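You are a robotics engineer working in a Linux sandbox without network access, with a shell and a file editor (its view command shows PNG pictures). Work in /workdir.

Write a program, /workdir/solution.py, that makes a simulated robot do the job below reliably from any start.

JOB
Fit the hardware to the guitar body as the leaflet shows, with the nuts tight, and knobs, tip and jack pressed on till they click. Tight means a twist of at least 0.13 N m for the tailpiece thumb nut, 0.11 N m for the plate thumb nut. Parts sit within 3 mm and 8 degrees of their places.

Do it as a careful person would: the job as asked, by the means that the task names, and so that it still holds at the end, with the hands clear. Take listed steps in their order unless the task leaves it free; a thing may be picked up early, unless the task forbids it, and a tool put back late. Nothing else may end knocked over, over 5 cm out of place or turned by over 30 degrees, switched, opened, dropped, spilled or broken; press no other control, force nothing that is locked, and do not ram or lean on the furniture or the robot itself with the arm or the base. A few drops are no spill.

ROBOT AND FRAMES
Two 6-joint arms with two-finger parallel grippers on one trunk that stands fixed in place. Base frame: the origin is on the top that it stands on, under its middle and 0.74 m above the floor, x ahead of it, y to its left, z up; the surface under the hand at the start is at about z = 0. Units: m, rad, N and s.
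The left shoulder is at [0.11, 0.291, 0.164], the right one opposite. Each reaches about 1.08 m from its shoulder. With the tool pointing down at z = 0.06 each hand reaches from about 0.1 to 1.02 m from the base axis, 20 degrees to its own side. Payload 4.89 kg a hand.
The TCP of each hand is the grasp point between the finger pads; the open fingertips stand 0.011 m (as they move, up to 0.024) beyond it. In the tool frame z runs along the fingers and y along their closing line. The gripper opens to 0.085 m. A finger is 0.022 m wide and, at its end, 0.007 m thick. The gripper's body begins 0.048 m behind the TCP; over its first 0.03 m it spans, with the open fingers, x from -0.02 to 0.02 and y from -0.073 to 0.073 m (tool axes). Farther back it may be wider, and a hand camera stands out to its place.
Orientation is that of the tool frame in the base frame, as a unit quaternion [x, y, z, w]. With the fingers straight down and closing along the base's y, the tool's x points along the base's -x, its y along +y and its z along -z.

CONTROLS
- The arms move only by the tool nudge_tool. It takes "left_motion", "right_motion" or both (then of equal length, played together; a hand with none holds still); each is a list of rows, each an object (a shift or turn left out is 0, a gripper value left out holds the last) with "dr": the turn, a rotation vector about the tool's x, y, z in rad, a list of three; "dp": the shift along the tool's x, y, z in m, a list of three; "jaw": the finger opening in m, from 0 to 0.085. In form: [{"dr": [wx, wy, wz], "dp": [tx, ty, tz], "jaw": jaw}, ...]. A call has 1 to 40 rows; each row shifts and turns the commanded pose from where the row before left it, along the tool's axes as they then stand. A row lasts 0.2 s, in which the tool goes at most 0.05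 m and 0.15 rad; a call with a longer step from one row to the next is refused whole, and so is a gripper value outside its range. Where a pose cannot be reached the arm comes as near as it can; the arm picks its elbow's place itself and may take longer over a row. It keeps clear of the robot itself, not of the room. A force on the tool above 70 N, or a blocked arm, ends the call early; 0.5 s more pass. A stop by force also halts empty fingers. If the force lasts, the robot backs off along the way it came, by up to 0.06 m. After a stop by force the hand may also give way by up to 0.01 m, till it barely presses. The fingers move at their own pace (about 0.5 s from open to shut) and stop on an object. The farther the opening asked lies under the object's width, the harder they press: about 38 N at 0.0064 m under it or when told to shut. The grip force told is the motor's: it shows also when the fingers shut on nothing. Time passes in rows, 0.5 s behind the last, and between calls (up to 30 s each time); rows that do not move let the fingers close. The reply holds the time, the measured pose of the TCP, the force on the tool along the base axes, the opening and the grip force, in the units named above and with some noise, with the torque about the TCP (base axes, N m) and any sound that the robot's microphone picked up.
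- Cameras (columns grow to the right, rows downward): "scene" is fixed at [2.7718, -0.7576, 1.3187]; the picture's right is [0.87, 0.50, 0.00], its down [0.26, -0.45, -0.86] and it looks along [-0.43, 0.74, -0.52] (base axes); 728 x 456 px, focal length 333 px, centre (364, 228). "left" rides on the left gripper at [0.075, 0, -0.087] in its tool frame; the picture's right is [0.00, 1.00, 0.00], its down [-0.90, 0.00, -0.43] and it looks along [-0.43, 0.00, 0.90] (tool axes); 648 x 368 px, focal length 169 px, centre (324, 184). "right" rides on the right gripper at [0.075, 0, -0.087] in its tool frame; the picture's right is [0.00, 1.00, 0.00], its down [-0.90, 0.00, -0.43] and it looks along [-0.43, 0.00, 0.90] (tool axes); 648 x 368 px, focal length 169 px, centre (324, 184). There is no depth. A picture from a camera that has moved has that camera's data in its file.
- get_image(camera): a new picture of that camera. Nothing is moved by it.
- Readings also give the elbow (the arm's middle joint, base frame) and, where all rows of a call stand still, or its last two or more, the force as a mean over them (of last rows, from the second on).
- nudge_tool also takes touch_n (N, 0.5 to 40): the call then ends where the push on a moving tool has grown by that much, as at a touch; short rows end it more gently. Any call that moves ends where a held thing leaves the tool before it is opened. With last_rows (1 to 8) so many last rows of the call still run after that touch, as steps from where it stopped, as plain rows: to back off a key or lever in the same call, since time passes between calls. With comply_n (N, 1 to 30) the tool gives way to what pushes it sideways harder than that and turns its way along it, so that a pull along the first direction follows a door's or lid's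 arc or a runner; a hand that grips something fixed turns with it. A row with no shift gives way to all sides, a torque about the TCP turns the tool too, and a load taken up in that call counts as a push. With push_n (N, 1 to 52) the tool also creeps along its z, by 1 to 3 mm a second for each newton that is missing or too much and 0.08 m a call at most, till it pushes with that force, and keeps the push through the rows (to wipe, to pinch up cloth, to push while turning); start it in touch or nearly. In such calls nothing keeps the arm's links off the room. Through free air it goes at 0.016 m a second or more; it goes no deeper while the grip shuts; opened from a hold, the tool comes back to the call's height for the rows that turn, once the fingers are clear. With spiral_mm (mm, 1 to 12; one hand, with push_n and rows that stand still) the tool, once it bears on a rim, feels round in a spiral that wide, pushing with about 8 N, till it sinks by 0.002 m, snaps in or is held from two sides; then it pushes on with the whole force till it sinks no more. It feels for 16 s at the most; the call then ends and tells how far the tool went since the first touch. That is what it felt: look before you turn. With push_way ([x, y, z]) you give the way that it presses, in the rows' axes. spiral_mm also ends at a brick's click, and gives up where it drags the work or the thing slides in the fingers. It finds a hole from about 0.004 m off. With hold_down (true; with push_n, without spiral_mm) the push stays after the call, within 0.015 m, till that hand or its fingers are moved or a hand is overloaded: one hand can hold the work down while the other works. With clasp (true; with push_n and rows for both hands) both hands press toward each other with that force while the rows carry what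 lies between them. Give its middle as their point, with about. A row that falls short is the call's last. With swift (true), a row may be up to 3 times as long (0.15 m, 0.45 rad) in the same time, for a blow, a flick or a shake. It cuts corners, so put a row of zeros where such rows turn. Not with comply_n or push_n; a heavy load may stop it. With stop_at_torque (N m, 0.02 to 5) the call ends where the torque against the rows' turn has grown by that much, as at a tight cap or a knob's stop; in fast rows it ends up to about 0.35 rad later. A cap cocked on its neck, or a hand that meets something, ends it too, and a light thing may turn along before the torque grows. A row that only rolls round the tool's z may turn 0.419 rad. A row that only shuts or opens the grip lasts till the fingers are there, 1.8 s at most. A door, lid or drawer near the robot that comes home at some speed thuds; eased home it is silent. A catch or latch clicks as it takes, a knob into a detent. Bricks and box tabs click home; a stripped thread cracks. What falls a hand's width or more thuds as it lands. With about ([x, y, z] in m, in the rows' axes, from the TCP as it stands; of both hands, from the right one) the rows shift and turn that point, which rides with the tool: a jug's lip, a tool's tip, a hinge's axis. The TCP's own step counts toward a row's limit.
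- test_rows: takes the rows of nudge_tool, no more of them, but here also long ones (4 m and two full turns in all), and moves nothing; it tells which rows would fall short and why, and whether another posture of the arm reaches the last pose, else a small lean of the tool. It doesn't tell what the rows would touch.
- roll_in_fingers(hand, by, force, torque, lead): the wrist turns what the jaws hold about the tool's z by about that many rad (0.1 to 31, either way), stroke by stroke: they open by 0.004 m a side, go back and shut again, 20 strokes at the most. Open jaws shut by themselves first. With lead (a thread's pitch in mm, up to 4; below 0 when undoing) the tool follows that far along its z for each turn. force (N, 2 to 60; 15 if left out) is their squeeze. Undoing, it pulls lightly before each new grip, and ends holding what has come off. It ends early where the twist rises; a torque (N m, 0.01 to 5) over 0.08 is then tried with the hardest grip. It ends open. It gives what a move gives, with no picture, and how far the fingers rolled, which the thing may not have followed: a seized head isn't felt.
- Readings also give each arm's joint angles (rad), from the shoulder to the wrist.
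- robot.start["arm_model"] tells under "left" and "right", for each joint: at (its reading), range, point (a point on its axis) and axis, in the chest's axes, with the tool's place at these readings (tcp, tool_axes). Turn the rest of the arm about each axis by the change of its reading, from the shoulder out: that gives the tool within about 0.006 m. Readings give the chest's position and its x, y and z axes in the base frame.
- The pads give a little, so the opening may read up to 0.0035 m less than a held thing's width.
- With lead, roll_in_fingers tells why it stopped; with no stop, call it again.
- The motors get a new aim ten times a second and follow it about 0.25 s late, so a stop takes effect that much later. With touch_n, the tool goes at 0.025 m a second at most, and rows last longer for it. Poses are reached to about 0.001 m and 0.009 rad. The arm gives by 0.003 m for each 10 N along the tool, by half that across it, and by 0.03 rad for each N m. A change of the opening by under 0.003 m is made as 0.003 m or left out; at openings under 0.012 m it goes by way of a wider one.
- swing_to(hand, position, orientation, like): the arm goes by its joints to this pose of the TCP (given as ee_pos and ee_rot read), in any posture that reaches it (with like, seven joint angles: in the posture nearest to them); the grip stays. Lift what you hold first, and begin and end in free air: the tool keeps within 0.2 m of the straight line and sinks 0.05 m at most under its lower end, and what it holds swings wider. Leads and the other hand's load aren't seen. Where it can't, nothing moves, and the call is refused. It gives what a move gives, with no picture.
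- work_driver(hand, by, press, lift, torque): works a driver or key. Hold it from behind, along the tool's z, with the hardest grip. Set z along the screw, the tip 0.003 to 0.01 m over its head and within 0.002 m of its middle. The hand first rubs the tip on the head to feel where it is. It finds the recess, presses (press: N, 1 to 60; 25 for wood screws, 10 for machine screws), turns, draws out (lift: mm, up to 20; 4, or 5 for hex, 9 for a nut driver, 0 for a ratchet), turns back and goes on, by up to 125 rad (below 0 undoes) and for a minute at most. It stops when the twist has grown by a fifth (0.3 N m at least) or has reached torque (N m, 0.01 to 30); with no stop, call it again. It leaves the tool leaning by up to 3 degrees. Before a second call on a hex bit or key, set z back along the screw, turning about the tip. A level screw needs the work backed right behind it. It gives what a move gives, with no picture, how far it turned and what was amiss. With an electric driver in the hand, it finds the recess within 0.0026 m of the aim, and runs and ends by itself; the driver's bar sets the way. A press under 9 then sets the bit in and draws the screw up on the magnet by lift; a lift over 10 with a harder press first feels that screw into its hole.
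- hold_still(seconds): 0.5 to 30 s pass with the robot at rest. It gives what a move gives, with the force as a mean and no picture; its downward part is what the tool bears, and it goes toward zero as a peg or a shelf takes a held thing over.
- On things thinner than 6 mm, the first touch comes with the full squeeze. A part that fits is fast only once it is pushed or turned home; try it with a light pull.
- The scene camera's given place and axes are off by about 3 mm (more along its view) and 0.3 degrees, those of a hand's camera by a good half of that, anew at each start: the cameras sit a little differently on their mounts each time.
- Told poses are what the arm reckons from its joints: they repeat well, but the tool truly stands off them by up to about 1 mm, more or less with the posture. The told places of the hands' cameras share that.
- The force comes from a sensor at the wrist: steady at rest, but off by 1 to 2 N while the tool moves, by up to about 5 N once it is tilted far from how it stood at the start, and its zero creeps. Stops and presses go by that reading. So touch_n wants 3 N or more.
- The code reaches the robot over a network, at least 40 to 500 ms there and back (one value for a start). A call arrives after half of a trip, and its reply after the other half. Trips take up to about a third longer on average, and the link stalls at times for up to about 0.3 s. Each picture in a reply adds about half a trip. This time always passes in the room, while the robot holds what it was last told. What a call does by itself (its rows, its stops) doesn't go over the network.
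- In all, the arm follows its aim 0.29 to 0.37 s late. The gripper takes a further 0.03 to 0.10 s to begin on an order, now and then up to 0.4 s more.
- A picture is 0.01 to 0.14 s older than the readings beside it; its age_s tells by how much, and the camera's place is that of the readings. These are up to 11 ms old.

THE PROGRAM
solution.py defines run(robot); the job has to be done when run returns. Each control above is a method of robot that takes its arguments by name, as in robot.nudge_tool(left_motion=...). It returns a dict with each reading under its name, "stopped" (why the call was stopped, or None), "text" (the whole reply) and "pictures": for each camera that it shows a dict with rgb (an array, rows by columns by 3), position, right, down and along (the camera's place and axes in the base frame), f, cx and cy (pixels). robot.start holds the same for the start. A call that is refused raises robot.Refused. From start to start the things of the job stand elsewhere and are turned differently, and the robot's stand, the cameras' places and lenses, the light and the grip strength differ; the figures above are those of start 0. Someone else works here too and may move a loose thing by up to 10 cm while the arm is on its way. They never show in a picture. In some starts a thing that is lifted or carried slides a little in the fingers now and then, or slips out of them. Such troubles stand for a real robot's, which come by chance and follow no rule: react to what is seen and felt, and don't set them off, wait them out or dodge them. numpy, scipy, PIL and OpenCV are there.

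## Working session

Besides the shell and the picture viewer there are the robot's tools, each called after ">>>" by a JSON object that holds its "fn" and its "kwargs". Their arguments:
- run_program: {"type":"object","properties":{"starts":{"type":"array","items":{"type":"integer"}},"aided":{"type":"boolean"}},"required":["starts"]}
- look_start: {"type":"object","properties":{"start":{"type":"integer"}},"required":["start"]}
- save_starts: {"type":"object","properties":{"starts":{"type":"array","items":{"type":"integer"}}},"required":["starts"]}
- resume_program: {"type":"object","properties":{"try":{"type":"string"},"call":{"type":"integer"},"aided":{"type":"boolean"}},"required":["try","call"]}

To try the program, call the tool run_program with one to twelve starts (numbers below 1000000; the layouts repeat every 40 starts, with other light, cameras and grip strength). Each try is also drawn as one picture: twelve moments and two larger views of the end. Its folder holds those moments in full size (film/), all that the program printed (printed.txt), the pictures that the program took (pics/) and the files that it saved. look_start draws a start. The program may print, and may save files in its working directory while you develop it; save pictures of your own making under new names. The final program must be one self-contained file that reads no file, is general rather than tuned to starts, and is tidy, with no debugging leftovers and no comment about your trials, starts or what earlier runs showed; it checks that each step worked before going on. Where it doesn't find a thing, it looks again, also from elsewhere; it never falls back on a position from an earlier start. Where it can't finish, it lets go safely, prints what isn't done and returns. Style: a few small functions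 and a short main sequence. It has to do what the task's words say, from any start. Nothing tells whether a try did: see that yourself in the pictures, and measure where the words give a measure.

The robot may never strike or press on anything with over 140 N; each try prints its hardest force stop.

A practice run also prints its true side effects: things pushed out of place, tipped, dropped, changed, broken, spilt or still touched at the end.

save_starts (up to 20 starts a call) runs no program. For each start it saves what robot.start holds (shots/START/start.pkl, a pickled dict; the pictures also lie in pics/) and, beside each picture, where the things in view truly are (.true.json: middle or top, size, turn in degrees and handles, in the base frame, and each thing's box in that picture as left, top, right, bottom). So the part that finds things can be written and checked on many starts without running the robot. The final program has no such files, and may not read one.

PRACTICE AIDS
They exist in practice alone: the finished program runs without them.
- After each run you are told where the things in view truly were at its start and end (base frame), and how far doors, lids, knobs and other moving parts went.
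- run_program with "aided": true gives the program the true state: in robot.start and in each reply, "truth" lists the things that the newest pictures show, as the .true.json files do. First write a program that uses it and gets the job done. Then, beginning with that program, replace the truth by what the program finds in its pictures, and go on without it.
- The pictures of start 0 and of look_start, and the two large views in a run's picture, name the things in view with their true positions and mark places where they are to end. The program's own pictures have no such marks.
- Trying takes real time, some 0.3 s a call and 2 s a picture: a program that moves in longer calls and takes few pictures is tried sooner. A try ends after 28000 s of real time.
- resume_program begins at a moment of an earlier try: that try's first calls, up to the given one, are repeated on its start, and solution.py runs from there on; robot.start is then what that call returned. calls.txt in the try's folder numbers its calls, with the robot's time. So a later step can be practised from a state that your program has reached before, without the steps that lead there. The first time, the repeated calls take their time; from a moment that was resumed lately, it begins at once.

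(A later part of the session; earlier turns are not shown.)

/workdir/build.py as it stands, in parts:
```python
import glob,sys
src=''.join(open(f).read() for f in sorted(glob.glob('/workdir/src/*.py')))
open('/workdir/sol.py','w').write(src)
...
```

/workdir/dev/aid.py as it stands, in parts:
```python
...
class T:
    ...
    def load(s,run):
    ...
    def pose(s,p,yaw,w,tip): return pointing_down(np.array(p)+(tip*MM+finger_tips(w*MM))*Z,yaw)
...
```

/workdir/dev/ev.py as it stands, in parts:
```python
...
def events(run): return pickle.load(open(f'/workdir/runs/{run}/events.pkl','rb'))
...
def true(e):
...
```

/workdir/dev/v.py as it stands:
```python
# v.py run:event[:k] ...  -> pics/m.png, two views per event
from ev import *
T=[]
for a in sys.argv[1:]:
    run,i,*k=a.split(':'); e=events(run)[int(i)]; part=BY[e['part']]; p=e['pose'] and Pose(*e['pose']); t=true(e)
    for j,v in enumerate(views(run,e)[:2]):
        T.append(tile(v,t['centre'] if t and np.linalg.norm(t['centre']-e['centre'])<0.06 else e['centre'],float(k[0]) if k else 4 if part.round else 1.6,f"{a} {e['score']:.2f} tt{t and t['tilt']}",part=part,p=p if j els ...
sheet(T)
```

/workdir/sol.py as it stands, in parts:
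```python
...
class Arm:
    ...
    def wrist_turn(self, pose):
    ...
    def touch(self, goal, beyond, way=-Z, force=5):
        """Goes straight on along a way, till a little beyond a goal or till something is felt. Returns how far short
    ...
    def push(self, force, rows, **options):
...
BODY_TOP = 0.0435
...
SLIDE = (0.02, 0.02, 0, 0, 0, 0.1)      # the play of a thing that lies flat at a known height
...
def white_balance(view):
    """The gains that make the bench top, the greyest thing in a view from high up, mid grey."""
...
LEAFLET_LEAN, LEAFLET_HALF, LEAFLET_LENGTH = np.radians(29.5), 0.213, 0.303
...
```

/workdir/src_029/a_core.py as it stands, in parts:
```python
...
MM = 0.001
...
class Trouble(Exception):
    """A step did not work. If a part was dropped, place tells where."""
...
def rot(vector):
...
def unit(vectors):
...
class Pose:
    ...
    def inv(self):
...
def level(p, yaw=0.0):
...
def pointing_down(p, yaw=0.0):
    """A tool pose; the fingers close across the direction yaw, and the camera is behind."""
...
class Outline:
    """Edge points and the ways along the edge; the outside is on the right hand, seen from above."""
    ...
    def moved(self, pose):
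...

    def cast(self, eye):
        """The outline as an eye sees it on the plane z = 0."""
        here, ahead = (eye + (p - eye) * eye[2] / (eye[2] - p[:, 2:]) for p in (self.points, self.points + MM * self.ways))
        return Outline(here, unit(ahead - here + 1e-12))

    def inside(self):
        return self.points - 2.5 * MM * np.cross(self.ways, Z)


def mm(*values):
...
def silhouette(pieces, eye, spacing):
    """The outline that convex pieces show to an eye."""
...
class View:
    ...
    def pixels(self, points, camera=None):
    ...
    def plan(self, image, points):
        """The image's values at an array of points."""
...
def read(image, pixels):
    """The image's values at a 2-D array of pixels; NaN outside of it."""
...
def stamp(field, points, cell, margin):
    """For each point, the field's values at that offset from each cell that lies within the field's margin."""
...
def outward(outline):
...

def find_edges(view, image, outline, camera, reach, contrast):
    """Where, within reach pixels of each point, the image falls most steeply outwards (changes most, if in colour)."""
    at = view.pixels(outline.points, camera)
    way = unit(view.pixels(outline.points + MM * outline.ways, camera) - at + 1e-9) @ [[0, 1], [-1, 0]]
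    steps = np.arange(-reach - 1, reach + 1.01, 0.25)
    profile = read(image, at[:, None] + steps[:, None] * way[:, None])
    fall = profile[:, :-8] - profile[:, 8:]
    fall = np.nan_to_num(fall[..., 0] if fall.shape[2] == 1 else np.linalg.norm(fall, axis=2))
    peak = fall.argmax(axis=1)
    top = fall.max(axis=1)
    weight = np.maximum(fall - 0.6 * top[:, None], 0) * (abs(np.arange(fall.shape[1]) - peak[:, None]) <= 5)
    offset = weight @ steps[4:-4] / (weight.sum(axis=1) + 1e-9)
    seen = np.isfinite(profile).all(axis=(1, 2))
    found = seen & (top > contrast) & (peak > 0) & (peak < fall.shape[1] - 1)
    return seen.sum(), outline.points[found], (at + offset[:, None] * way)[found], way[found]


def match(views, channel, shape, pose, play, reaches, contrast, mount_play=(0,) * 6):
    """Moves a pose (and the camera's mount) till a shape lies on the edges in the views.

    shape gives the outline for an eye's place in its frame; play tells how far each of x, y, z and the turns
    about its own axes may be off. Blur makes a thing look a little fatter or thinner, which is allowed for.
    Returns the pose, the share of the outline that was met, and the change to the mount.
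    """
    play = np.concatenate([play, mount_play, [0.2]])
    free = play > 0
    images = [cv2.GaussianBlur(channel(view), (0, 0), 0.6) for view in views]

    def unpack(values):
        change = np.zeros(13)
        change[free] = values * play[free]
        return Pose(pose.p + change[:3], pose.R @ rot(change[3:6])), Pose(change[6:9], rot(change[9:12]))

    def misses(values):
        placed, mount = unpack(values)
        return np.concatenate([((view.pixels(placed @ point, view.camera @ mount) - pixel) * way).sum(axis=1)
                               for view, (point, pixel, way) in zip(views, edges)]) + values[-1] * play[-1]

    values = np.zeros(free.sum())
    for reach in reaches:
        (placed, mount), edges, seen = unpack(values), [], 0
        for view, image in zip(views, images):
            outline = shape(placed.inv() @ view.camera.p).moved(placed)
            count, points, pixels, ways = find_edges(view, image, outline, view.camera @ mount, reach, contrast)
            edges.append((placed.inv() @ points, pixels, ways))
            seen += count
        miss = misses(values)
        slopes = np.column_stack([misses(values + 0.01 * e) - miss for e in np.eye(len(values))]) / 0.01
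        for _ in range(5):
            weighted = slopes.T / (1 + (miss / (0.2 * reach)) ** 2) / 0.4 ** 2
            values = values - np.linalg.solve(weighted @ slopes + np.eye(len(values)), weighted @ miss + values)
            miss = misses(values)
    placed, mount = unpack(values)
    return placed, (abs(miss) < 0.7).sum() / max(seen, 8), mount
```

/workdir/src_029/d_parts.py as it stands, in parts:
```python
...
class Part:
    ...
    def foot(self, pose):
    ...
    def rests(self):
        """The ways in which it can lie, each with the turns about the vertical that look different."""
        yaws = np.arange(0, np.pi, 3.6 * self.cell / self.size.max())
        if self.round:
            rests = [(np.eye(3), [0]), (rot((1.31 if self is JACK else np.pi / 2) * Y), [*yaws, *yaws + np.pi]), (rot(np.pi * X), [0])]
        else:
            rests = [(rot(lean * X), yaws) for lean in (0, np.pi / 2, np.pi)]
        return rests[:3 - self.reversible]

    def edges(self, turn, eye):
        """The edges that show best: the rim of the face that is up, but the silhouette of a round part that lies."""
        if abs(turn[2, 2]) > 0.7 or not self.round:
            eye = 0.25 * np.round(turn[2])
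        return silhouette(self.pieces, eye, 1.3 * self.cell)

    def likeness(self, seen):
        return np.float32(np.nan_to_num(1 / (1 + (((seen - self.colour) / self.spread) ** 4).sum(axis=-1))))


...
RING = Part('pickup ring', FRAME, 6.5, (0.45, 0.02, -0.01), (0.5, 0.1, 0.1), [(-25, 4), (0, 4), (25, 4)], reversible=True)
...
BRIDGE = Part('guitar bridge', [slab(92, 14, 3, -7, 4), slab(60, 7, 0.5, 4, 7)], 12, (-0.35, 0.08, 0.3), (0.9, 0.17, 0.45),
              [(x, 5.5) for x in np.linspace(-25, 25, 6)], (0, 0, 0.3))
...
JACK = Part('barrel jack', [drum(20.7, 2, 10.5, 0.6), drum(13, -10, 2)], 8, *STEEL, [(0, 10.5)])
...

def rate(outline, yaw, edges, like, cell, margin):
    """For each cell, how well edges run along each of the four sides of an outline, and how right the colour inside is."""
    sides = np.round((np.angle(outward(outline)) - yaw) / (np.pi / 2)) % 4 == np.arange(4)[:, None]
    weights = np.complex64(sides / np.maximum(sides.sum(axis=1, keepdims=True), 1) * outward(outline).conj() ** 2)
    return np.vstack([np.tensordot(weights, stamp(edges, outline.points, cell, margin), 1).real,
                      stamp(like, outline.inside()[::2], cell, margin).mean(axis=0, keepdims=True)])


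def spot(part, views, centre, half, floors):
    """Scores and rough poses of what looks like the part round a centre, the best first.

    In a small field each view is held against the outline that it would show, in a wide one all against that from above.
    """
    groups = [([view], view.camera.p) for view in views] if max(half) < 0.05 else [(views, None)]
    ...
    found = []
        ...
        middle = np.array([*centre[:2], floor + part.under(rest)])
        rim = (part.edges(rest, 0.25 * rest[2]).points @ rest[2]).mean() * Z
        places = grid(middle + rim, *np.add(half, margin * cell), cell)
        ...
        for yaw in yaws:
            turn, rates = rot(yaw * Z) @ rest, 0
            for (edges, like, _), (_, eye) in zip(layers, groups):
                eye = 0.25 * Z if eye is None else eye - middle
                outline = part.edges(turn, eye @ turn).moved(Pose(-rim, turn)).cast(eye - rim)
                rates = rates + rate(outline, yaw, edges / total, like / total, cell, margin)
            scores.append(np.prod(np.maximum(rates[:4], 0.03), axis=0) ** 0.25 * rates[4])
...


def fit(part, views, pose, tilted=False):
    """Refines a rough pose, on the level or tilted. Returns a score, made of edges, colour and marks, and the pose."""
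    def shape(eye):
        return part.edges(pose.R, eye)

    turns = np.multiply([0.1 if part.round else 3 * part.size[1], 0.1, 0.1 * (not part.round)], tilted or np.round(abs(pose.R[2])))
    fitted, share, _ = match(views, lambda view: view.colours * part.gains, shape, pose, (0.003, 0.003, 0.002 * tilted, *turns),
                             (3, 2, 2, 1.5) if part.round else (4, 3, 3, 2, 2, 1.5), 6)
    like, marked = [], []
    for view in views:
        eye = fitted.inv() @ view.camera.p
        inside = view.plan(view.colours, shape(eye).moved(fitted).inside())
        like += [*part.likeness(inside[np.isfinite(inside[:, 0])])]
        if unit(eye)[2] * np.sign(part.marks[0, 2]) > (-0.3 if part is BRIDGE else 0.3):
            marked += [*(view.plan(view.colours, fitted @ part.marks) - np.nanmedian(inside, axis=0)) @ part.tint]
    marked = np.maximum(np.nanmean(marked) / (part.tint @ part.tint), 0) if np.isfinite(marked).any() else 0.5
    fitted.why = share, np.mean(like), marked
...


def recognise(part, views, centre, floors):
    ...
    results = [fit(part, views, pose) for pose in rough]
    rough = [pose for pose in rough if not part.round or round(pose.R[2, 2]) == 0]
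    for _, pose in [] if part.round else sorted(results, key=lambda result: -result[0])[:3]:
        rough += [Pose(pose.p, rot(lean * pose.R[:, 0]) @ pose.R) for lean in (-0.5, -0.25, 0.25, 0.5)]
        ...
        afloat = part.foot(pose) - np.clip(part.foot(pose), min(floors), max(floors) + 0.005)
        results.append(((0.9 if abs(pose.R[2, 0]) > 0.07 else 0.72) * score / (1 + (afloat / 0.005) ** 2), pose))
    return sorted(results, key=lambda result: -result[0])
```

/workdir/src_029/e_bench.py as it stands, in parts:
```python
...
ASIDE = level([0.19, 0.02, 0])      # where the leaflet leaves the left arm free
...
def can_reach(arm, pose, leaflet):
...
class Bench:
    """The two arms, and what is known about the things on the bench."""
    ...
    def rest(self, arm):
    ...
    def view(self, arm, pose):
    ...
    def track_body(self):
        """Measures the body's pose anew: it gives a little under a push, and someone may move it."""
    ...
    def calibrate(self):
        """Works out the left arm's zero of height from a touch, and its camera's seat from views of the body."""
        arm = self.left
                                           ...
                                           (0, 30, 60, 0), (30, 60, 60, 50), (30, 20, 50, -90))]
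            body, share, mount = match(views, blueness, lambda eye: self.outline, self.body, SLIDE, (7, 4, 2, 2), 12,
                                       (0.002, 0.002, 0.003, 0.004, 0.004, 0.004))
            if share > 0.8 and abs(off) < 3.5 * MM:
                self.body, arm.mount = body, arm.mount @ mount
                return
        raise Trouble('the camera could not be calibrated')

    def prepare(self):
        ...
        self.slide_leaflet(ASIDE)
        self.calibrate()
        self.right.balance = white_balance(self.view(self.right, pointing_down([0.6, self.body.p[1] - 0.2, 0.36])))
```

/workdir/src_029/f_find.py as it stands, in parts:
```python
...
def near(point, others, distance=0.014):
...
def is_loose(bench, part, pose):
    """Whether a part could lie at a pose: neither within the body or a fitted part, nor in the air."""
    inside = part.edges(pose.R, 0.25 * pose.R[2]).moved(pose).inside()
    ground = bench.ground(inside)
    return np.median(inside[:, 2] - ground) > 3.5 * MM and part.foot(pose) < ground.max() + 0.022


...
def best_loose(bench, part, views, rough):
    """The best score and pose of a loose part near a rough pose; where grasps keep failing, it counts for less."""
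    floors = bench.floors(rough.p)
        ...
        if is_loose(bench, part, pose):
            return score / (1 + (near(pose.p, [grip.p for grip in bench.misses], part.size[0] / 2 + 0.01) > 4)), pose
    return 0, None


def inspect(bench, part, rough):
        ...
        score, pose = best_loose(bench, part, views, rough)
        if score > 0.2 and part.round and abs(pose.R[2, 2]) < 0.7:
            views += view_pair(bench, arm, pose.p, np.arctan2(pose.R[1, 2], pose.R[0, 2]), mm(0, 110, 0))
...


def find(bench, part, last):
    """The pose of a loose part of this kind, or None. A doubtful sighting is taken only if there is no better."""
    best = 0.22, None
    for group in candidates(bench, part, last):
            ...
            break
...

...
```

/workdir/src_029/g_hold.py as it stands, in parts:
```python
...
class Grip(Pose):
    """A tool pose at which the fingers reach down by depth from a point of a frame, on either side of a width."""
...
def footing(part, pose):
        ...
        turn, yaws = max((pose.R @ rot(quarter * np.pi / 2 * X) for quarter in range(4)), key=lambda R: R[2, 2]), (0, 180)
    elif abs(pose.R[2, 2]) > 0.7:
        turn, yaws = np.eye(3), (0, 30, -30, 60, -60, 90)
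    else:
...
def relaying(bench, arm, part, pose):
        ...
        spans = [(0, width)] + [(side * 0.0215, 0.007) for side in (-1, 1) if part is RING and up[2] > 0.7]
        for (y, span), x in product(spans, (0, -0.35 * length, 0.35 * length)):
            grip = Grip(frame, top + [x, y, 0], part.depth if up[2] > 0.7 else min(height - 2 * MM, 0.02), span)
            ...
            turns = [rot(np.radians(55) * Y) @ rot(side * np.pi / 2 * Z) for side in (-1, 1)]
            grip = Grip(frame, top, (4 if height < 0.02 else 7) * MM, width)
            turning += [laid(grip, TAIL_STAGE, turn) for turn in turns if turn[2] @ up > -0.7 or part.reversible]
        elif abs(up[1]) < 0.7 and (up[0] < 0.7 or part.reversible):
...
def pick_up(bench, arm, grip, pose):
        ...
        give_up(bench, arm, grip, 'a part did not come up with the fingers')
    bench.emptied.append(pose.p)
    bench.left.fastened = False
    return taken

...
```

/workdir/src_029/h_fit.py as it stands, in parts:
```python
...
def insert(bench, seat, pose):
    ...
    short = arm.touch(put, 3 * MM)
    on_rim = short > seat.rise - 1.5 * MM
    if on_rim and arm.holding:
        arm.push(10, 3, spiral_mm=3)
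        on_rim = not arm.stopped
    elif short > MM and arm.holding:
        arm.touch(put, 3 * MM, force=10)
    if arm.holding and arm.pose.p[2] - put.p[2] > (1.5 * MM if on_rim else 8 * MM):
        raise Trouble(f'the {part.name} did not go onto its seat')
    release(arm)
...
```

```bash
cd /workdir; sed -n '/^4033 /,/^4058 /p' runs/029_start1/log.txt | grep -v picture | cut -c1-170; grep -c "leant" runs/029_*/log.txt; grep -m3 "leant" runs/029_start1/log.txt | cut -c1-200
```

```text
4033 t6839 nudge l [274.  161.2 382.5] 90.0 f [0.8 2.4 0.2] w60.3 g0   
4034 t6842 nudge l [419.7 271.2 401.4] -0.2 [ 0.1 25.8] f [1.8 3.2 0. ] tq [-0.44  0.14  0.2 ] w85.1 g0   
# 4035 leaflet [187.  30.] -> [183. 264.]
4036 t6847 nudge l [471.  440.  620.6] 0.0 f [1.8 2.6 0.3] tq [-0.39  0.16  0.  ] w85.1 g0   
4037 t6853 nudge r [100.9 -66.4 131.2] -180.0 f [ 0.9  0.8 -2.6] w84.7 g0   
4039 t6855 nudge r [ 53.  33. 130.] -180.0 f [ 0.7  0.4 -2.4] w84.7 g0   
# 4040 see 634 0.00
4041 t6856 nudge r [ 107.  -101.2  129.2] -180.0 f [ 1.1  0.7 -1.7] w84.7 g0   
4043 t6858 nudge r [ 57.7  -2.1 130. ] -180.0 f [ 0.4  1.2 -1.9] w84.7 g0   
# 4044 see 635 0.15 /0.08 [-229.  440.  -33.] tilt 180 [0.2 1.  0.5] e[-423. -409.  -44.] tt90
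4045 t6864 nudge r [321.4 205.8 130.2] -0.3 f [ 0.5  0.7 -1.7] w84.7 g0   
4047 t6866 nudge r [371.6 106.6 130.7] -0.1 f [-3.2  0.9  2. ] w85.1 g1   ['the left upper arm leant on something, up to 6 N']
# 4048 see 636 0.12 /0.06 [-33. 338. -24.] tilt 180 [0.2 1.  0.5] e[-325. -211.  -33.] tt75
4049 t6872 nudge r [ 99.5 -53.9 129.7] -179.8 f [ 0.9  0.8 -2.3] w84.7 g0   
4051 t6873 nudge r [ 48.6  46.7 130.3] -180.0 f [ 1.3  1.  -0.9] w84.7 g0   
# 4052 see 637 0.00
4053 t6879 nudge r [346.5 192.2 128.7] 0.0 f [ 0.4  0.2 -1.1] w84.7 g0   
4055 t6881 nudge r [395.4  90.2 131.3] -0.2 f [-1.1  1.6  1.1] w85.1 g0   
# 4056 see 638 0.00
# 4056 sight 64 ----------
4057 t6889 nudge r [ 453.5 -700.3  397.9] -28.4 f [ 0.9  0.1 -1.7] w84.7 g0   
4058 t6891 nudge l [419.9 264.6 401.2] 0.0 [ 0.1 25.7] f [2.5 3.3 0.9] tq [-0.46  0.15  0.17] w85.1 g0   
runs/029_start0/log.txt:0
runs/029_start1/log.txt:1
runs/029_start10/log.txt:0
runs/029_start14/log.txt:0
runs/029_start19/log.txt:0
runs/029_start25/log.txt:0
runs/029_start38/log.txt:0
runs/029_start5/log.txt:0
4047 t6866 nudge r [371.6 106.6 130.7] -0.1 f [-3.2  0.9  2. ] w85.1 g1   ['the left upper arm leant on something, up to 6 N']
```

```bash
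cd /workdir/dev; python3 - <<'E'
from ev import *
e=events('029_start38')[7]; print(e['pose'][0], true(e)['centre'], true(e)['tilt'])
E
python3 v.py 029_start38:7:0.9 029_start38:9:0.9 029_start25:6:1.2 029_start10:6:1.2
```

```text
[ 0.2884 -0.2217  0.004 ] [0.29, -0.222, 0.004] 0
```

View /workdir/pics/m.png

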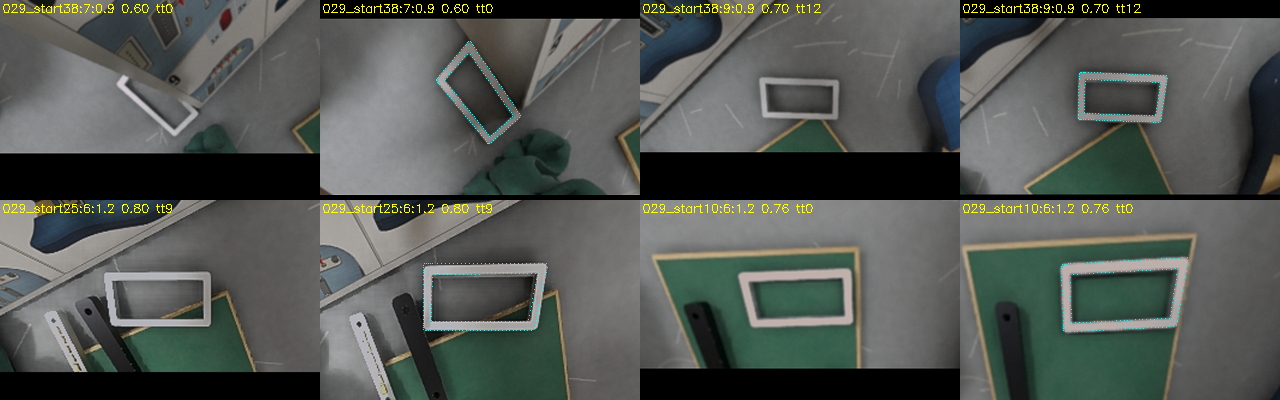

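```bash
cd /workdir; cat > /tmp/p1.py <<'E'
import re
def sub(f,a,b):
    s=open('/workdir/src/'+f).read(); assert s.count(a)==1,(f,a,s.count(a)); open('/workdir/src/'+f,'w').write(s.replace(a,b))
sub('a_core.py','''    def inside(self):
        return self.points - 2.5 * MM * np.cross(self.ways, Z)
''','''    def inside(self, depth):
        return self.points - depth * np.cross(self.ways, Z)
''')
sub('a_core.py','''def find_edges(''','''def sides(outline, yaw):
    """Four rows that tell which of the points face ahead, left, back and right."""
    return np.round((np.angle(outward(outline)) - yaw) / (np.pi / 2)) % 4 == np.arange(4)[:, None]


def find_edges(''')
sub('a_core.py','''    return seen.sum(), outline.points[found], (at + offset[:, None] * way)[found], way[found]
''','''    return seen, found, at + offset[:, None] * way, way
''')
sub('a_core.py','''    Returns the pose, the share of the outline that was met, and the change to the mount.
''','''    Returns the pose, the share of the outline that was met on all sides, and the change to the mount.
''')
sub('a_core.py','''        (placed, mount), edges, seen = unpack(values), [], 0
''','''        (placed, mount), edges, shown, facing = unpack(values), [], 0, []
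''')
sub('a_core.py','''            count, points, pixels, ways = find_edges(view, image, outline, view.camera @ mount, reach, contrast)
            edges.append((placed.inv() @ points, pixels, ways))
            seen += count
''','''            seen, found, pixels, ways = find_edges(view, image, outline, view.camera @ mount, reach, contrast)
            edges.append((placed.inv() @ outline.points[found], pixels[found], ways[found]))
            shown += sides(outline, placed.yaw)[:, seen].sum(axis=1)
            facing.append(sides(outline, placed.yaw)[:, found])
''')
sub('a_core.py','''    placed, mount = unpack(values)
    return placed, (abs(miss) < 0.7).sum() / max(seen, 8), mount
''','''    placed, mount = unpack(values)
    met = np.hstack(facing)[:, abs(miss) < 0.7].sum(axis=1)
    return placed, np.prod((met + 0.5) / (shown + 1)) ** 0.25, mount
''')
sub('d_parts.py','''            rests = [(np.eye(3), [0]), (rot((1.31 if self is JACK else np.pi / 2) * Y), [*yaws, *yaws + np.pi]), (rot(np.pi * X), [0])]
        else:
            rests = [(rot(lean * X), yaws) for lean in (0, np.pi / 2, np.pi)]
        return rests[:3 - self.reversible]
''','''            lying = [(rot(lean * Y), [*yaws, *yaws + np.pi]) for lean in [np.pi / 2] + [1.31] * (self is JACK)]
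            rests = [(np.eye(3), [0]), *lying, (rot(np.pi * X), [0])]
        else:
            rests = [(rot(lean * X), yaws) for lean in (0, np.pi / 2, np.pi)]
        return rests[:-1] if self.reversible else rests

    def rolls(self, turn):
        return self.round and abs(turn[2, 2]) < 0.7

    def inset(self, turn):
        """How far within its edges its own colour shows; a curved side mirrors the ground."""
        return 0.22 * self.size[0] if self.rolls(turn) else 2.5 * MM
''')
sub('d_parts.py','''        if abs(turn[2, 2]) > 0.7 or not self.round:
            eye = 0.25 * np.round(turn[2])
        return silhouette(self.pieces, eye, 1.3 * self.cell)
''','''        return silhouette(self.pieces, eye if self.rolls(turn) else 0.25 * np.round(turn[2]), 1.3 * self.cell)
''')
sub('d_parts.py','''def rate(outline, yaw, edges, like, cell, margin):
    """For each cell, how well edges run along each of the four sides of an outline, and how right the colour inside is."""
    sides = np.round((np.angle(outward(outline)) - yaw) / (np.pi / 2)) % 4 == np.arange(4)[:, None]
    weights = np.complex64(sides / np.maximum(sides.sum(axis=1, keepdims=True), 1) * outward(outline).conj() ** 2)
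    return np.vstack([np.tensordot(weights, stamp(edges, outline.points, cell, margin), 1).real,
                      stamp(like, outline.inside()[::2], cell, margin).mean(axis=0, keepdims=True)])
''','''def rate(outline, yaw, inset, edges, like, cell, margin):
    """For each cell, how well edges run along each of the four sides of an outline, and how right the colour inside is."""
    facing = sides(outline, yaw)
    weights = np.complex64(facing / np.maximum(facing.sum(axis=1, keepdims=True), 1) * outward(outline).conj() ** 2)
    return np.vstack([np.tensordot(weights, stamp(edges, outline.points, cell, margin), 1).real,
                      stamp(like, outline.inside(inset)[::2], cell, margin).mean(axis=0, keepdims=True)])
''')
sub('d_parts.py','rate(outline, yaw, edges / total,','rate(outline, yaw, part.inset(rest), edges / total,')
sub('d_parts.py','shape(eye).moved(fitted).inside())','shape(eye).moved(fitted).inside(part.inset(pose.R)))')
sub('d_parts.py','''    rough = [pose for pose in rough if not part.round or round(pose.R[2, 2]) == 0]
''','''    rough = [pose for pose in rough if not part.round or part.rolls(pose.R)]
''')
sub('d_parts.py','''        results.append(((0.9 if abs(pose.R[2, 0]) > 0.07 else 0.72) * score''','''        results.append(((0.9 if abs(pose.R[2, :2 if part is RING else 1]).max() > 0.07 else 0.72) * score''')
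sub('f_find.py','''    """Whether a part could lie at a pose: neither within the body or a fitted part, nor in the air."""
    inside = part.edges(pose.R, 0.25 * pose.R[2]).moved(pose).inside()
    ground = bench.ground(inside)
    return np.median(inside[:, 2] - ground) > 3.5 * MM and part.foot(pose) < ground.max() + 0.022
''','''    """Whether a part could lie at a pose: not within the body, a fitted part or the leaflet, nor in the air."""
    inside = part.edges(pose.R, 0.25 * pose.R[2]).moved(pose).inside(2.5 * MM)
    ground, (ahead, aside, _) = bench.ground(inside), bench.leaflet.inv() @ pose.p
    return (np.median(inside[:, 2] - ground) > 3.5 * MM and part.foot(pose) < ground.max() + 0.022
            and ahead > (0.148 if abs(aside) < LEAFLET_HALF else 0.05))
''')
sub('f_find.py','''    """The best score and pose of a loose part near a rough pose; where grasps keep failing, it counts for less."""''',
'''    """The best score and pose of a loose part near a rough pose; it counts for less in a cavity, or where grasps keep failing."""''')
sub('f_find.py','''            return score / (1 + (near(pose.p, [grip.p for grip in bench.misses], part.size[0] / 2 + 0.01) > 4)), pose
''','''            sunk = bench.ground(pose.p) > 0 and pose.p[2] < BODY_TOP
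            missed = near(pose.p, [grip.p for grip in bench.misses], part.size[0] / 2 + 0.01) > 4
            return score / (1 + 0.4 * sunk + missed), pose
''')
sub('f_find.py','if score > 0.2 and part.round and abs(pose.R[2, 2]) < 0.7:','if score > 0.2 and part.rolls(pose.R):')
sub('f_find.py','best = 0.22, None','best = 0.28, None')
sub('g_hold.py','''    elif abs(pose.R[2, 2]) > 0.7:
''','''    elif not part.rolls(pose.R):
''')
sub('g_hold.py','for (y, span), x in product(spans, (0, -0.35 * length, 0.35 * length)):','for x, (y, span) in product((0, -0.35 * length, 0.35 * length), spans):')
sub('g_hold.py','''            grip = Grip(frame, top, (4 if height < 0.02 else 7) * MM, width)
''','''            edge = corners[corners[:, 2] > high[2] - 3 * MM, 1]
            grip = Grip(frame, [0, (edge.min() + edge.max()) / 2, high[2]], (4 if height < 0.02 else 7) * MM, np.ptp(edge))
''')
sub('g_hold.py','''    bench.emptied.append(pose.p)
''','''    bench.emptied.append(pose.p)
    bench.misses = [miss for miss in bench.misses if not near(miss.p, [pose.p], 0.05)]
''')
sub('h_fit.py','''    on_rim = short > seat.rise - 1.5 * MM
    if on_rim and arm.holding:
        arm.push(10, 3, spiral_mm=3)
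        on_rim = not arm.stopped
    elif short > MM and arm.holding:
        arm.touch(put, 3 * MM, force=10)
    if arm.holding and arm.pose.p[2] - put.p[2] > (1.5 * MM if on_rim else 8 * MM):
''','''    if MM < short < seat.rise - 1.5 * MM and arm.holding:
        short = arm.touch(put, 3 * MM, force=10)
    allowed = np.clip(seat.rise - 3 * MM, 1.5 * MM, 8 * MM)
    if short > allowed and arm.holding:
        arm.push(10, 3, spiral_mm=3)
        allowed = 8 * MM if arm.stopped else allowed
    if arm.holding and arm.pose.p[2] - put.p[2] > allowed:
''')
sub('e_bench.py','''            body, share, mount = match(views, blueness, lambda eye: self.outline, self.body, SLIDE, (7, 4, 2, 2), 12,
                                       (0.002, 0.002, 0.003, 0.004, 0.004, 0.004))
            if share > 0.8 and abs(off) < 3.5 * MM:
                self.body, arm.mount = body, arm.mount @ mount
                return
        raise Trouble('the camera could not be calibrated')
''','''            if abs(off) < 3.5 * MM and self.seat_camera(arm, views):
                return
        raise Trouble('the camera could not be calibrated')

    def seat_camera(self, arm, views):
        body, share, mount = match(views, blueness, lambda eye: self.outline, self.body, SLIDE, (7, 4, 2, 2), 12,
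                                   (0.002, 0.002, 0.003, 0.004, 0.004, 0.004))
        if share > 0.75:
            self.body, arm.mount = body, arm.mount @ mount
        return share > 0.75
''')
sub('e_bench.py','''        self.calibrate()
        self.right.balance = white_balance(self.view(self.right, pointing_down([0.6, self.body.p[1] - 0.2, 0.36])))
''','''        self.calibrate()
        arm = self.right
        arm.balance = white_balance(self.view(arm, pointing_down([0.6, self.body.p[1] - 0.2, 0.36])))
        self.seat_camera(arm, [self.view(arm, pointing_down(self.body @ mm(u, v, z), np.radians(yaw)))
                               for u, v, z, yaw in ((-90, 0, 130, 0), (-110, 30, 90, -90), (-100, 70, 90, 150))])
        self.track_body()
''')
E
python3 /tmp/p1.py && python3 build.py && cd dev && cat > t15.py <<'E'
from ev import *
class R: start=pickle.load(open('/workdir/shots/0/start.pkl','rb'))
b=Bench(R)
for bx,by in ((0.56,0.2),(0.63,0.25),(0.57,0.35),(0.63,0.355)):
    body=level([bx,by,BODY_TOP],np.pi/2)
    print([(can_reach(b.right,pointing_down(body@mm(u,v,z),np.radians(yaw)),ASIDE),round(b.right.wrist_turn(pointing_down(body@mm(u,v,z),np.radians(yaw))),1)) for u, v, z, yaw in ((-90, 0, 130, 0), (-110, 30, 90, -90), (-100, 70, 90, 150),(-130,30,90,-60),(-130,30,130,0),(-130,30,90,90))])
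E
python3 t15.py; OMP_NUM_THREADS=1 python3 t11.py 029_start1:26 029_start1:29 029_start1:16 029_start25:6 029_start25:8 029_start5:138 029_start5:37 029_start5:13 | grep -v -E "spot|col"
```

```text
[(np.True_, np.float64(-0.6)), (np.True_, np.float64(-2.2)), (np.True_, np.float64(1.9)), (np.True_, np.float64(-1.7)), (np.True_, np.float64(-0.6)), (np.True_, np.float64(1.0))]
[(np.True_, np.float64(-0.6)), (np.True_, np.float64(-2.2)), (np.True_, np.float64(1.9)), (np.True_, np.float64(-1.7)), (np.True_, np.float64(-0.6)), (np.True_, np.float64(1.0))]
[(np.True_, np.float64(-0.8)), (np.True_, np.float64(-2.3)), (np.True_, np.float64(1.8)), (np.True_, np.float64(-1.8)), (np.True_, np.float64(-0.8)), (np.True_, np.float64(0.8))]
[(False, np.float64(-0.7)), (np.True_, np.float64(-2.3)), (np.True_, np.float64(1.8)), (np.True_, np.float64(-1.8)), (np.True_, np.float64(-0.7)), (np.True_, np.float64(0.9))]
029_start1:26 [0.0435] [0.5948 0.3754 0.0538] [0.591, 0.375, 0.054] 90
  rec 0.26 [ 1.  1. -0.] [-0.19 -0.98  0.  ] [0.53 0.6  0.5 ]
  rec 0.21 [1. 0. 0.] [-0.19 -0.97  0.13] [0.54 0.59 0.3 ]
  rec 0.2 [ 1.  0. -0.] [-0.18 -0.98  0.08] [0.56 0.59 0.2 ]
  rec 0.18 [ 1. -0. -1.] [-0.18 -0.95  0.26] [0.42 0.6  0.26]
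  rec 0.17 [-0.  1. -1.] [0. 0. 1.] [0.32 0.64 0.48]
  rec 0.17 [-0.  3.  0.] [ 0. -0. -1.] [0.35 0.57 0.5 ]
029_start1:29 [0.0435] [0.5923 0.3754 0.0529] [0.591, 0.375, 0.054] 90
  rec 0.23 [ 1.  0. -1.] [-0.21 -0.98  0.06] [0.5  0.59 0.64]
  rec 0.23 [ 1.  0. -0.] [-0.22 -0.98  0.  ] [0.47 0.59 0.5 ]
  rec 0.18 [-0.  0. -1.] [0. 0. 1.] [0.33 0.65 0.54]
  rec 0.18 [-0.  0. -1.] [0. 0. 1.] [0.32 0.65 0.56]
  rec 0.18 [0. 2. 0.] [ 0. -0. -1.] [0.32 0.66 0.5 ]
  rec 0.12 [ 2. -0. -0.] [-0.07 -0.99  0.15] [0.5  0.55 0.  ]
029_start1:16 [0.    0.009] [0.6475 0.6599 0.0105] [0.647, 0.658, 0.011] 180
  rec 0.48 [ 1.  1. -0.] [ 0. -0. -1.] [0.63 0.91 0.5 ]
  rec 0.42 [-1.  7. -1.] [ 0.41 -0.91  0.  ] [0.41 0.94 1.49]
  rec 0.39 [ 3. -3. -1.] [-0.45  0.89  0.  ] [0.44 0.94 0.76]
  rec 0.39 [-0.  5.  1.] [ 0.41 -0.88  0.25] [0.42 0.93 1.46]
  rec 0.38 [ 3. -3.  0.] [-0.44  0.89 -0.1 ] [0.54 0.95 0.5 ]
  rec 0.36 [ 0.  4. -2.] [-0.39  0.89  0.26] [0.38 0.94 1.06]
029_start25:6 [0.    0.009] [ 0.3858 -0.0123  0.013 ] [0.388, -0.013, 0.01] 9
  rec 0.93 [-1.  0.  3.] [-0.14  0.01  0.99] [0.91 0.96 2.11]
  rec 0.93 [-1.  0.  3.] [-0.14  0.01  0.99] [0.91 0.96 2.11]
  rec 0.93 [-1.  0.  3.] [-0.14  0.01  0.99] [0.91 0.96 2.11]
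  rec 0.93 [-1.  0.  3.] [-0.14  0.01  0.99] [0.91 0.96 2.11]
  rec 0.93 [-1.  0.  3.] [-0.14  0.01  0.99] [0.91 0.96 2.11]
  rec 0.93 [-1.  0.  3.] [-0.14  0.01  0.99] [0.91 0.96 2.11]
029_start25:8 [0.    0.009] [ 0.3817 -0.0109  0.013 ] [0.377, -0.009, 0.009] 8
  rec 0.93 [-0.  0.  3.] [-0.12 -0.    0.99] [0.94 0.95 1.88]
  rec 0.93 [-0.  0.  3.] [-0.12 -0.    0.99] [0.94 0.95 1.88]
  rec 0.93 [-0.  0.  3.] [-0.12  0.    0.99] [0.94 0.95 1.88]
  rec 0.93 [-0.  0.  3.] [-0.12 -0.    0.99] [0.93 0.95 1.89]
  rec 0.93 [-0.  0.  3.] [-0.12  0.    0.99] [0.93 0.95 1.89]
  rec 0.93 [-0.  0.  3.] [-0.12  0.    0.99] [0.93 0.95 1.88]
029_start5:138 [0.    0.009] [0.4035 0.0236 0.007 ] [0.559, 0.511, 0.051] 90
  rec 0.25 [-160. -488.  -44.] [ 0. -0. -1.] [0.34 0.89 0.5 ]
  rec 0.25 [-160. -488.  -44.] [0. 0. 1.] [0.52 0.9  0.04]
  rec 0.25 [-160. -488.  -44.] [0. 0. 1.] [0.52 0.9  0.04]
  rec 0.18 [-160. -469.  -44.] [0. 0. 1.] [0.28 0.89 0.25]
  rec 0.18 [-160. -469.  -44.] [0. 0. 1.] [0.28 0.89 0.25]
  rec 0.17 [-160. -488.  -45.] [ 0.03 -0.    1.  ] [0.52 0.9  0.04]
029_start5:37 [0.0279 0.0435 0.0555] [0.4697 0.403  0.0625] [0.483, 0.265, 0.051] 90
  rec 0.4 [ -7. 156. -16.] [ 0.  0. -1.] [0.52 0.91 0.5 ]
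  rec 0.34 [ -8. 159. -12.] [-0.02  0.15 -0.99] [0.5  0.91 0.5 ]
  rec 0.33 [-11. 142.  -2.] [-0.08  0.27 -0.96] [0.52 0.84 0.5 ]
  rec 0.3 [ -8. 156. -16.] [-0.16  0.   -0.99] [0.57 0.91 0.5 ]
  rec 0.26 [ -6. 159. -16.] [0. 0. 1.] [0.52 0.93 0.04]
  rec 0.26 [ -6. 158. -16.] [0. 0. 1.] [0.52 0.93 0.04]
029_start5:13 [0.0435] [0.4811 0.2679 0.0505] [0.482, 0.27, 0.051] 90
  rec 0.47 [-0. -1. -1.] [1.   0.01 0.  ] [0.58 0.73 1.57]
  rec 0.34 [ 0. -0. -1.] [0.99 0.01 0.11] [0.65 0.71 1.54]
  rec 0.34 [ 0. -0. -1.] [0.99 0.01 0.11] [0.64 0.71 1.55]
  rec 0.33 [-1. -0. -1.] [ 0.  0. -1.] [0.66 0.6  0.5 ]
  rec 0.32 [ 0. -0. -1.] [0.99 0.01 0.11] [0.62 0.71 1.54]
  rec 0.32 [-1. -1. -2.] [ 0.99  0.01 -0.13] [0.58 0.74 2.1 ]
```

```bash
cd /workdir; cat > /tmp/sub.py <<'E'
def sub(f,a,b):
    s=open('/workdir/src/'+f).read(); assert s.count(a)==1,(f,a,s.count(a)); open('/workdir/src/'+f,'w').write(s.replace(a,b))
E
cp /tmp/sub.py dev/sub.py; cat > /tmp/p2.py <<'E'
from sub import sub
sub('a_core.py','''    def cast(self, eye):
        """The outline as an eye sees it on the plane z = 0."""
        here, ahead = (eye + (p - eye) * eye[2] / (eye[2] - p[:, 2:]) for p in (self.points, self.points + MM * self.ways))
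        return Outline(here, unit(ahead - here + 1e-12))

    def inside(self, depth):
        return self.points - depth * np.cross(self.ways, Z)
''','''    def cast(self, eye):
        here = cast(self.points, eye)
        return Outline(here, unit(cast(self.points + MM * self.ways, eye) - here + 1e-12))


def cast(points, eye):
    """Points as an eye sees them on the plane z = 0."""
    return eye + (points - eye) * eye[2] / (eye[2] - points[:, 2:])
''')
sub('d_parts.py','''    def inset(self, turn):
        """How far within its edges its own colour shows; a curved side mirrors the ground."""
        return 0.22 * self.size[0] if self.rolls(turn) else 2.5 * MM

''','')
sub('d_parts.py','''    def likeness(self, seen):''','''    def face(self, turn):
        """Points on the side that is up, as it is turned. Only there its own colour shows: steep sides mirror the ground."""
        if self.rolls(turn):
            points = np.vstack([piece * [1, 1, 0.5] + piece[:, 2].mean() / 2 * Z for piece in self.pieces])
            return points[unit(points * [1, 1, 0]) @ turn[2] > 0.8] @ turn.T
        rim = self.edges(turn).moved(Pose(R=turn))
        return rim.points - 2.5 * MM * np.cross(rim.ways, Z)

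    def likeness(self, seen):''')
sub('d_parts.py','''    def edges(self, turn, eye):
        """The edges that show best: the rim of the face that is up, but the silhouette of a round part that lies."""
        return silhouette(self.pieces, eye if self.rolls(turn) else 0.25 * np.round(turn[2]), 1.3 * self.cell)
''','''    def edges(self, turn, eye=None):
        """The edges that show best: the rim of the face that is up, but the silhouette of a round part that lies."""
        if eye is None or not self.rolls(turn):
            eye = 0.25 * np.round(turn[2])
        return silhouette(self.pieces, eye, 1.3 * self.cell)
''')
sub('d_parts.py','''def rate(outline, yaw, inset, edges, like, cell, margin):
    """For each cell, how well edges run along each of the four sides of an outline, and how right the colour inside is."""''','''def rate(outline, face, yaw, edges, like, cell, margin):
    """For each cell, how well edges run along each of the four sides of an outline, and how right the face's colour is."""''')
sub('d_parts.py','stamp(like, outline.inside(inset)[::2], cell, margin)','stamp(like, face[::2], cell, margin)')
sub('d_parts.py','(part.edges(rest, 0.25 * rest[2]).points @ rest[2])','(part.edges(rest).points @ rest[2])')
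sub('d_parts.py','''            turn, rates = rot(yaw * Z) @ rest, 0
''','''            turn, rates = rot(yaw * Z) @ rest, 0
            face = part.face(turn) - rim
''')
sub('d_parts.py','rate(outline, yaw, part.inset(rest), edges / total,','rate(outline, cast(face, eye - rim), yaw, edges / total,')
sub('d_parts.py','''    def shape(eye):
        return part.edges(pose.R, eye)

''','')
sub('d_parts.py','''    fitted, share, _ = match(views, lambda view: view.colours * part.gains, shape, pose, (0.003, 0.003, 0.002 * tilted, *turns),
                             (3, 2, 2, 1.5) if part.round else (4, 3, 3, 2, 2, 1.5), 6)
    like, marked = [], []
    for view in views:
        eye = fitted.inv() @ view.camera.p
        inside = view.plan(view.colours, shape(eye).moved(fitted).inside(part.inset(pose.R)))
        like += [*part.likeness(inside[np.isfinite(inside[:, 0])])]
        if unit(eye)[2] * np.sign(part.marks[0, 2]) > (-0.3 if part is BRIDGE else 0.3):
            marked += [*(view.plan(view.colours, fitted @ part.marks) - np.nanmedian(inside, axis=0)) @ part.tint]
''','''    fitted, share, _ = match(views, lambda view: view.colours * part.gains, lambda eye: part.edges(pose.R, eye), pose,
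                             (0.003, 0.003, 0.002 * tilted, *turns), (3, 2, 2, 1.5) if part.round else (4, 3, 3, 2, 2, 1.5), 6)
    face, like, marked = fitted @ (part.face(pose.R) @ pose.R), [], []
    for view in views:
        colours = view.plan(view.colours, face)
        like += [*part.likeness(colours[np.isfinite(colours[:, 0])])]
        if unit(fitted.inv() @ view.camera.p)[2] * np.sign(part.marks[0, 2]) > (-0.3 if part is BRIDGE else 0.3):
            marked += [*(view.plan(view.colours, fitted @ part.marks) - np.nanmedian(colours, axis=0)) @ part.tint]
''')
sub('f_find.py','''    inside = part.edges(pose.R, 0.25 * pose.R[2]).moved(pose).inside(2.5 * MM)
    ground, (ahead, aside, _) = bench.ground(inside), bench.leaflet.inv() @ pose.p
    return (np.median(inside[:, 2] - ground) > 3.5 * MM''','''    face = pose.p + part.face(pose.R)
    ground, (ahead, aside, _) = bench.ground(face), bench.leaflet.inv() @ pose.p
    return (np.median(face[:, 2] - ground) > 3.5 * MM''')
sub('e_bench.py','''        self.seat_camera(arm, [self.view(arm, pointing_down(self.body @ mm(u, v, z), np.radians(yaw)))
                               for u, v, z, yaw in ((-90, 0, 130, 0), (-110, 30, 90, -90), (-100, 70, 90, 150))])
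''','''        self.seat_camera(arm, [self.view(arm, pointing_down(self.body @ mm(-130, v, z), yaw))
                               for v, z, yaw in ((0, 130, 0), (30, 90, -1), (30, 90, 1.5))])
''')
E
cd dev; PYTHONPATH=. python3 /tmp/p2.py && python3 ../build.py && OMP_NUM_THREADS=1 python3 t11.py 029_start1:26 029_start1:29 029_start1:16 029_start10:22 029_start10:29 029_start19:26| grep -v -E "col" | awk '/^029/{n=0;m=0;print} /spot/{if(n++<2)print} /rec/{if(m++<3)print}'
(RUNS=029 OMP_NUM_THREADS=1 python3 e5.py JACK TIP KNOB COLLAR TAIL_NUT PLATE_NUT > /tmp/e5a.txt 2>&1 &) ; RUNS="028_start33 028_start0 029_start0 029_start1 029_start3" OMP_NUM_THREADS=1 timeout 550 python3 e5.py CREAM_PICKUP BLACK_PICKUP RING TAILPIECE BRIDGE PLATE > /tmp/e5b.txt 2>&1; tail -30 /tmp/e5a.txt | cut -c1-170; tail -40 /tmp/e5b.txt | cut -c1-170
```

```text
029_start1:26 [0.0435] [0.5948 0.3754 0.0538] [0.591, 0.375, 0.054] 90
  spot 0.46 [ 1.  0. -0.] [-0.26 -0.97  0.  ]
  spot 0.42 [ 1.  0. -1.] [-0.04 -0.97  0.26]
  rec 0.44 [ 1.  0. -0.] [-0.18 -0.98  0.08] [0.56 0.93 0.76]
  rec 0.43 [ 1. -0. -1.] [-0.15 -0.95  0.26] [0.48 0.94 0.81]
  rec 0.42 [1. 0. 0.] [-0.18 -0.98  0.13] [0.56 0.93 0.66]
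029_start1:29 [0.0435] [0.5923 0.3754 0.0529] [0.591, 0.375, 0.054] 90
  spot 0.47 [ 1.  0. -0.] [-0.26 -0.97  0.  ]
  spot 0.44 [ 1. -1. -1.] [-0.25 -0.93  0.26]
  rec 0.48 [ 1.  0. -0.] [-0.2  -0.97  0.12] [0.53 0.94 1.26]
  rec 0.42 [ 1.  0. -1.] [-0.21 -0.98  0.06] [0.5  0.94 0.99]
  rec 0.4 [ 1. -0. -1.] [-0.23 -0.94  0.26] [0.54 0.94 0.38]
029_start1:16 [0.    0.009] [0.6475 0.6599 0.0105] [0.647, 0.658, 0.011] 180
  spot 0.52 [ 1.  2. -0.] [ 0. -0. -1.]
  spot 0.39 [-2.  6. -1.] [0. 0. 1.]
  rec 0.48 [ 1.  1. -0.] [ 0. -0. -1.] [0.63 0.91 0.5 ]
  rec 0.46 [1. 1. 5.] [-0.34  0.83  0.44] [0.52 0.97 0.97]
  rec 0.45 [-1.  7. -1.] [ 0.41 -0.91  0.  ] [0.41 0.94 2.25]
029_start10:22 [0.    0.009] [0.5563 0.6747 0.0184] [0.557, 0.678, 0.009] 75
  spot 0.4 [ 0. -2.  0.] [0.04 0.97 0.26]
  spot 0.35 [ 0. -2.  1.] [0.04 1.   0.  ]
  rec 0.88 [ 0. -2.  0.] [0.1  0.96 0.26] [0.75 0.92 3.39]
  rec 0.8 [ 0. -2.  0.] [0.11 0.96 0.26] [0.76 0.92 3.31]
  rec 0.77 [ 0. -2.  1.] [0.1  0.96 0.26] [0.74 0.92 3.32]
029_start10:29 [0.    0.009] [0.5421 0.6025 0.0164] [0.542, 0.605, 0.015] 90
  spot 0.75 [ 0. -3. -0.] [ 0.99 -0.12  0.  ]
  spot 0.41 [ 3. -3. -7.] [ 0. -0. -1.]
  rec 0.76 [ 0. -2. -0.] [ 1.   -0.08  0.  ] [0.7  0.93 2.06]
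  rec 0.73 [ 0. -2.  0.] [ 0.99 -0.07  0.1 ] [0.74 0.93 2.05]
  rec 0.69 [-1. -2. -0.] [-0.99  0.11  0.  ] [0.64 0.82 4.28]
start10 guitar knob [-0.4 -2.1  1. ] tilt 90 0 [0.59 0.95 2.12] score 0.66/0.64
start17 guitar knob [ 2.9 -1.4 -5.4] tilt 97 0 [0.61 0.96 2.22] score 0.63/0.61
start5 switch tip [ 1.7 -1.9 -3.3] tilt 90 0 [0.54 0.84 2.33] score 0.54/0.51
029_start1:26 barrel jack [ 1.4  0.4 -0.3] tilt 85 90 [0.56 0.93 0.76] score 0.44/0.25
029_start1:29 barrel jack [ 1.4  0.1 -0.4] tilt 83 90 [0.53 0.94 1.26] score 0.48/0.25
029_start1:64 barrel jack [ 2.1  0.4 -1.1] tilt 75 90 [0.46 0.93 0.79] score 0.40/0.24
029_start1:143 barrel jack [1.2 0.1 0.3] tilt 83 90 [0.58 0.94 1.62] score 0.55/0.24
029_start1:212 barrel jack [ 1.4  0.1 -0.5] tilt 84 90 [0.58 0.94 1.36] score 0.53/0.21
029_start1:254 barrel jack [ 1.7 -0.4 -1.1] tilt 75 90 [0.45 0.94 1.76] score 0.48/0.28
029_start1:332 barrel jack [ 1.7 -0.9 -1.1] tilt 75 90 [0.51 0.94 1.24] score 0.50/0.25
029_start1:399 barrel jack [ 1.5 -0.4 -1.1] tilt 75 90 [0.45 0.94 0.88] score 0.41/0.22
029_start1:470 barrel jack [ 1.2 -0.5 -1.1] tilt 75 90 [0.47 0.94 1.54] score 0.49/0.22
029_start1:617 barrel jack [1.2 0.3 0.2] tilt 84 90 [0.48 0.93 1.28] score 0.43/0.25
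029_start5:104 barrel jack [ 0.3 -1.  -1.5] tilt 71 75 [0.75 0.72 0.95] score 0.42/0.41
029_start5:106 barrel jack [ 20.5   1.1 -13.6] tilt 93 0 [0.39 0.85 2.1 ] score 0.36/0.33
bridge collar        37 z,tilt,share,like,mark,score,cpu med [0.   0.   0.71 0.95 5.68 0.88 0.14] sd [0.08 0.  ] min [0.56 0.77 4.41 0.67]
tailpiece thumb nut  37 z,tilt,share,like,mark,score,cpu med [-0.5   0.    0.94  0.98  4.93  1.19  0.15] sd [0. 0.] min [0.71 0.87 3.28 0.94]
barrel jack          44 z,tilt,share,like,mark,score,cpu med [-0.35  0.    0.61  0.92  3.77  0.63  0.59] sd [ 2.1  15.13] min [0.39 0.72 0.5  0.36]
plate thumb nut      34 z,tilt,share,like,mark,score,cpu med [-0.    0.    0.73  0.89  3.82  0.83  0.14] sd [0. 0.] min [0.62 0.73 3.19 0.7 ]
guitar knob          44 z,tilt,share,like,mark,score,cpu med [-0.5   0.    0.92  0.89  0.5   0.68  0.21] sd [ 0.77 19.51] min [0.59 0.85 0.5  0.58]
switch tip           15 z,tilt,share,like,mark,score,cpu med [-0.28 -0.    0.87  0.91  2.06  0.76  0.31] sd [ 0.88 22.48] min [0.54 0.81 0.5  0.54]
start36 guitar bridge [0. 2. 0.] tilt 180 0 [0.58 0.88 0.5 ] score 0.42/0.34
start5 black pickup [ 2.6 -0.5 -4. ] tilt 5 0 [0.72 0.94 3.06] score 0.76/0.48
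028_start0:13 pickup ring [ 0.4 -3.3 -1.1] tilt 93 90 [0.54 0.86 0.5 ] score 0.35/0.34
028_start33:0 cream pickup [-1.2  0.3 -4.6] tilt 1 0 [0.79 0.99 3.68] score 0.73/0.47
cream pickup         27 z,tilt,share,like,mark,score,cpu med [-0.5   0.    0.71  0.96  2.66  0.76  1.03] sd [1.5  1.23] min [0.57 0.75 1.56 0.58]
black pickup         29 z,tilt,share,like,mark,score,cpu med [0.   0.   0.71 0.93 3.92 0.83 1.07] sd [1.09 0.92] min [0.52 0.87 2.8  0.62]
pickup ring          65 z,tilt,share,like,mark,score,cpu med [0.   0.   0.91 0.98 2.87 1.06 2.29] sd [0.88 0.44] min [0.54 0.62 0.5  0.35]
tailpiece            30 z,tilt,share,like,mark,score,cpu med [-0.5   0.    0.89  0.94  3.65  1.08  0.68] sd [0.34 0.27] min [0.64 0.85 0.5  0.56]
guitar bridge        26 z,tilt,share,like,mark,score,cpu med [0.   0.   0.77 0.9  2.17 0.77 1.58] sd [ 0.84 34.62] min [0.55 0.77 0.5  0.42]
control plate        17 z,tilt,share,like,mark,score,cpu med [0.   0.   0.91 0.98 2.88 1.06 1.62] sd [0.12 0.  ] min [0.81 0.81 2.3  0.87]Traceback (most recent call last):
  File "/workdir/dev/t11.py", line 5, in <module>
    print(a,e['floors'],e['centre'],t['centre'],t['tilt'])
                                    ~^^^^^^^^^^
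TypeError: 'NoneType' object is not subscriptable
```

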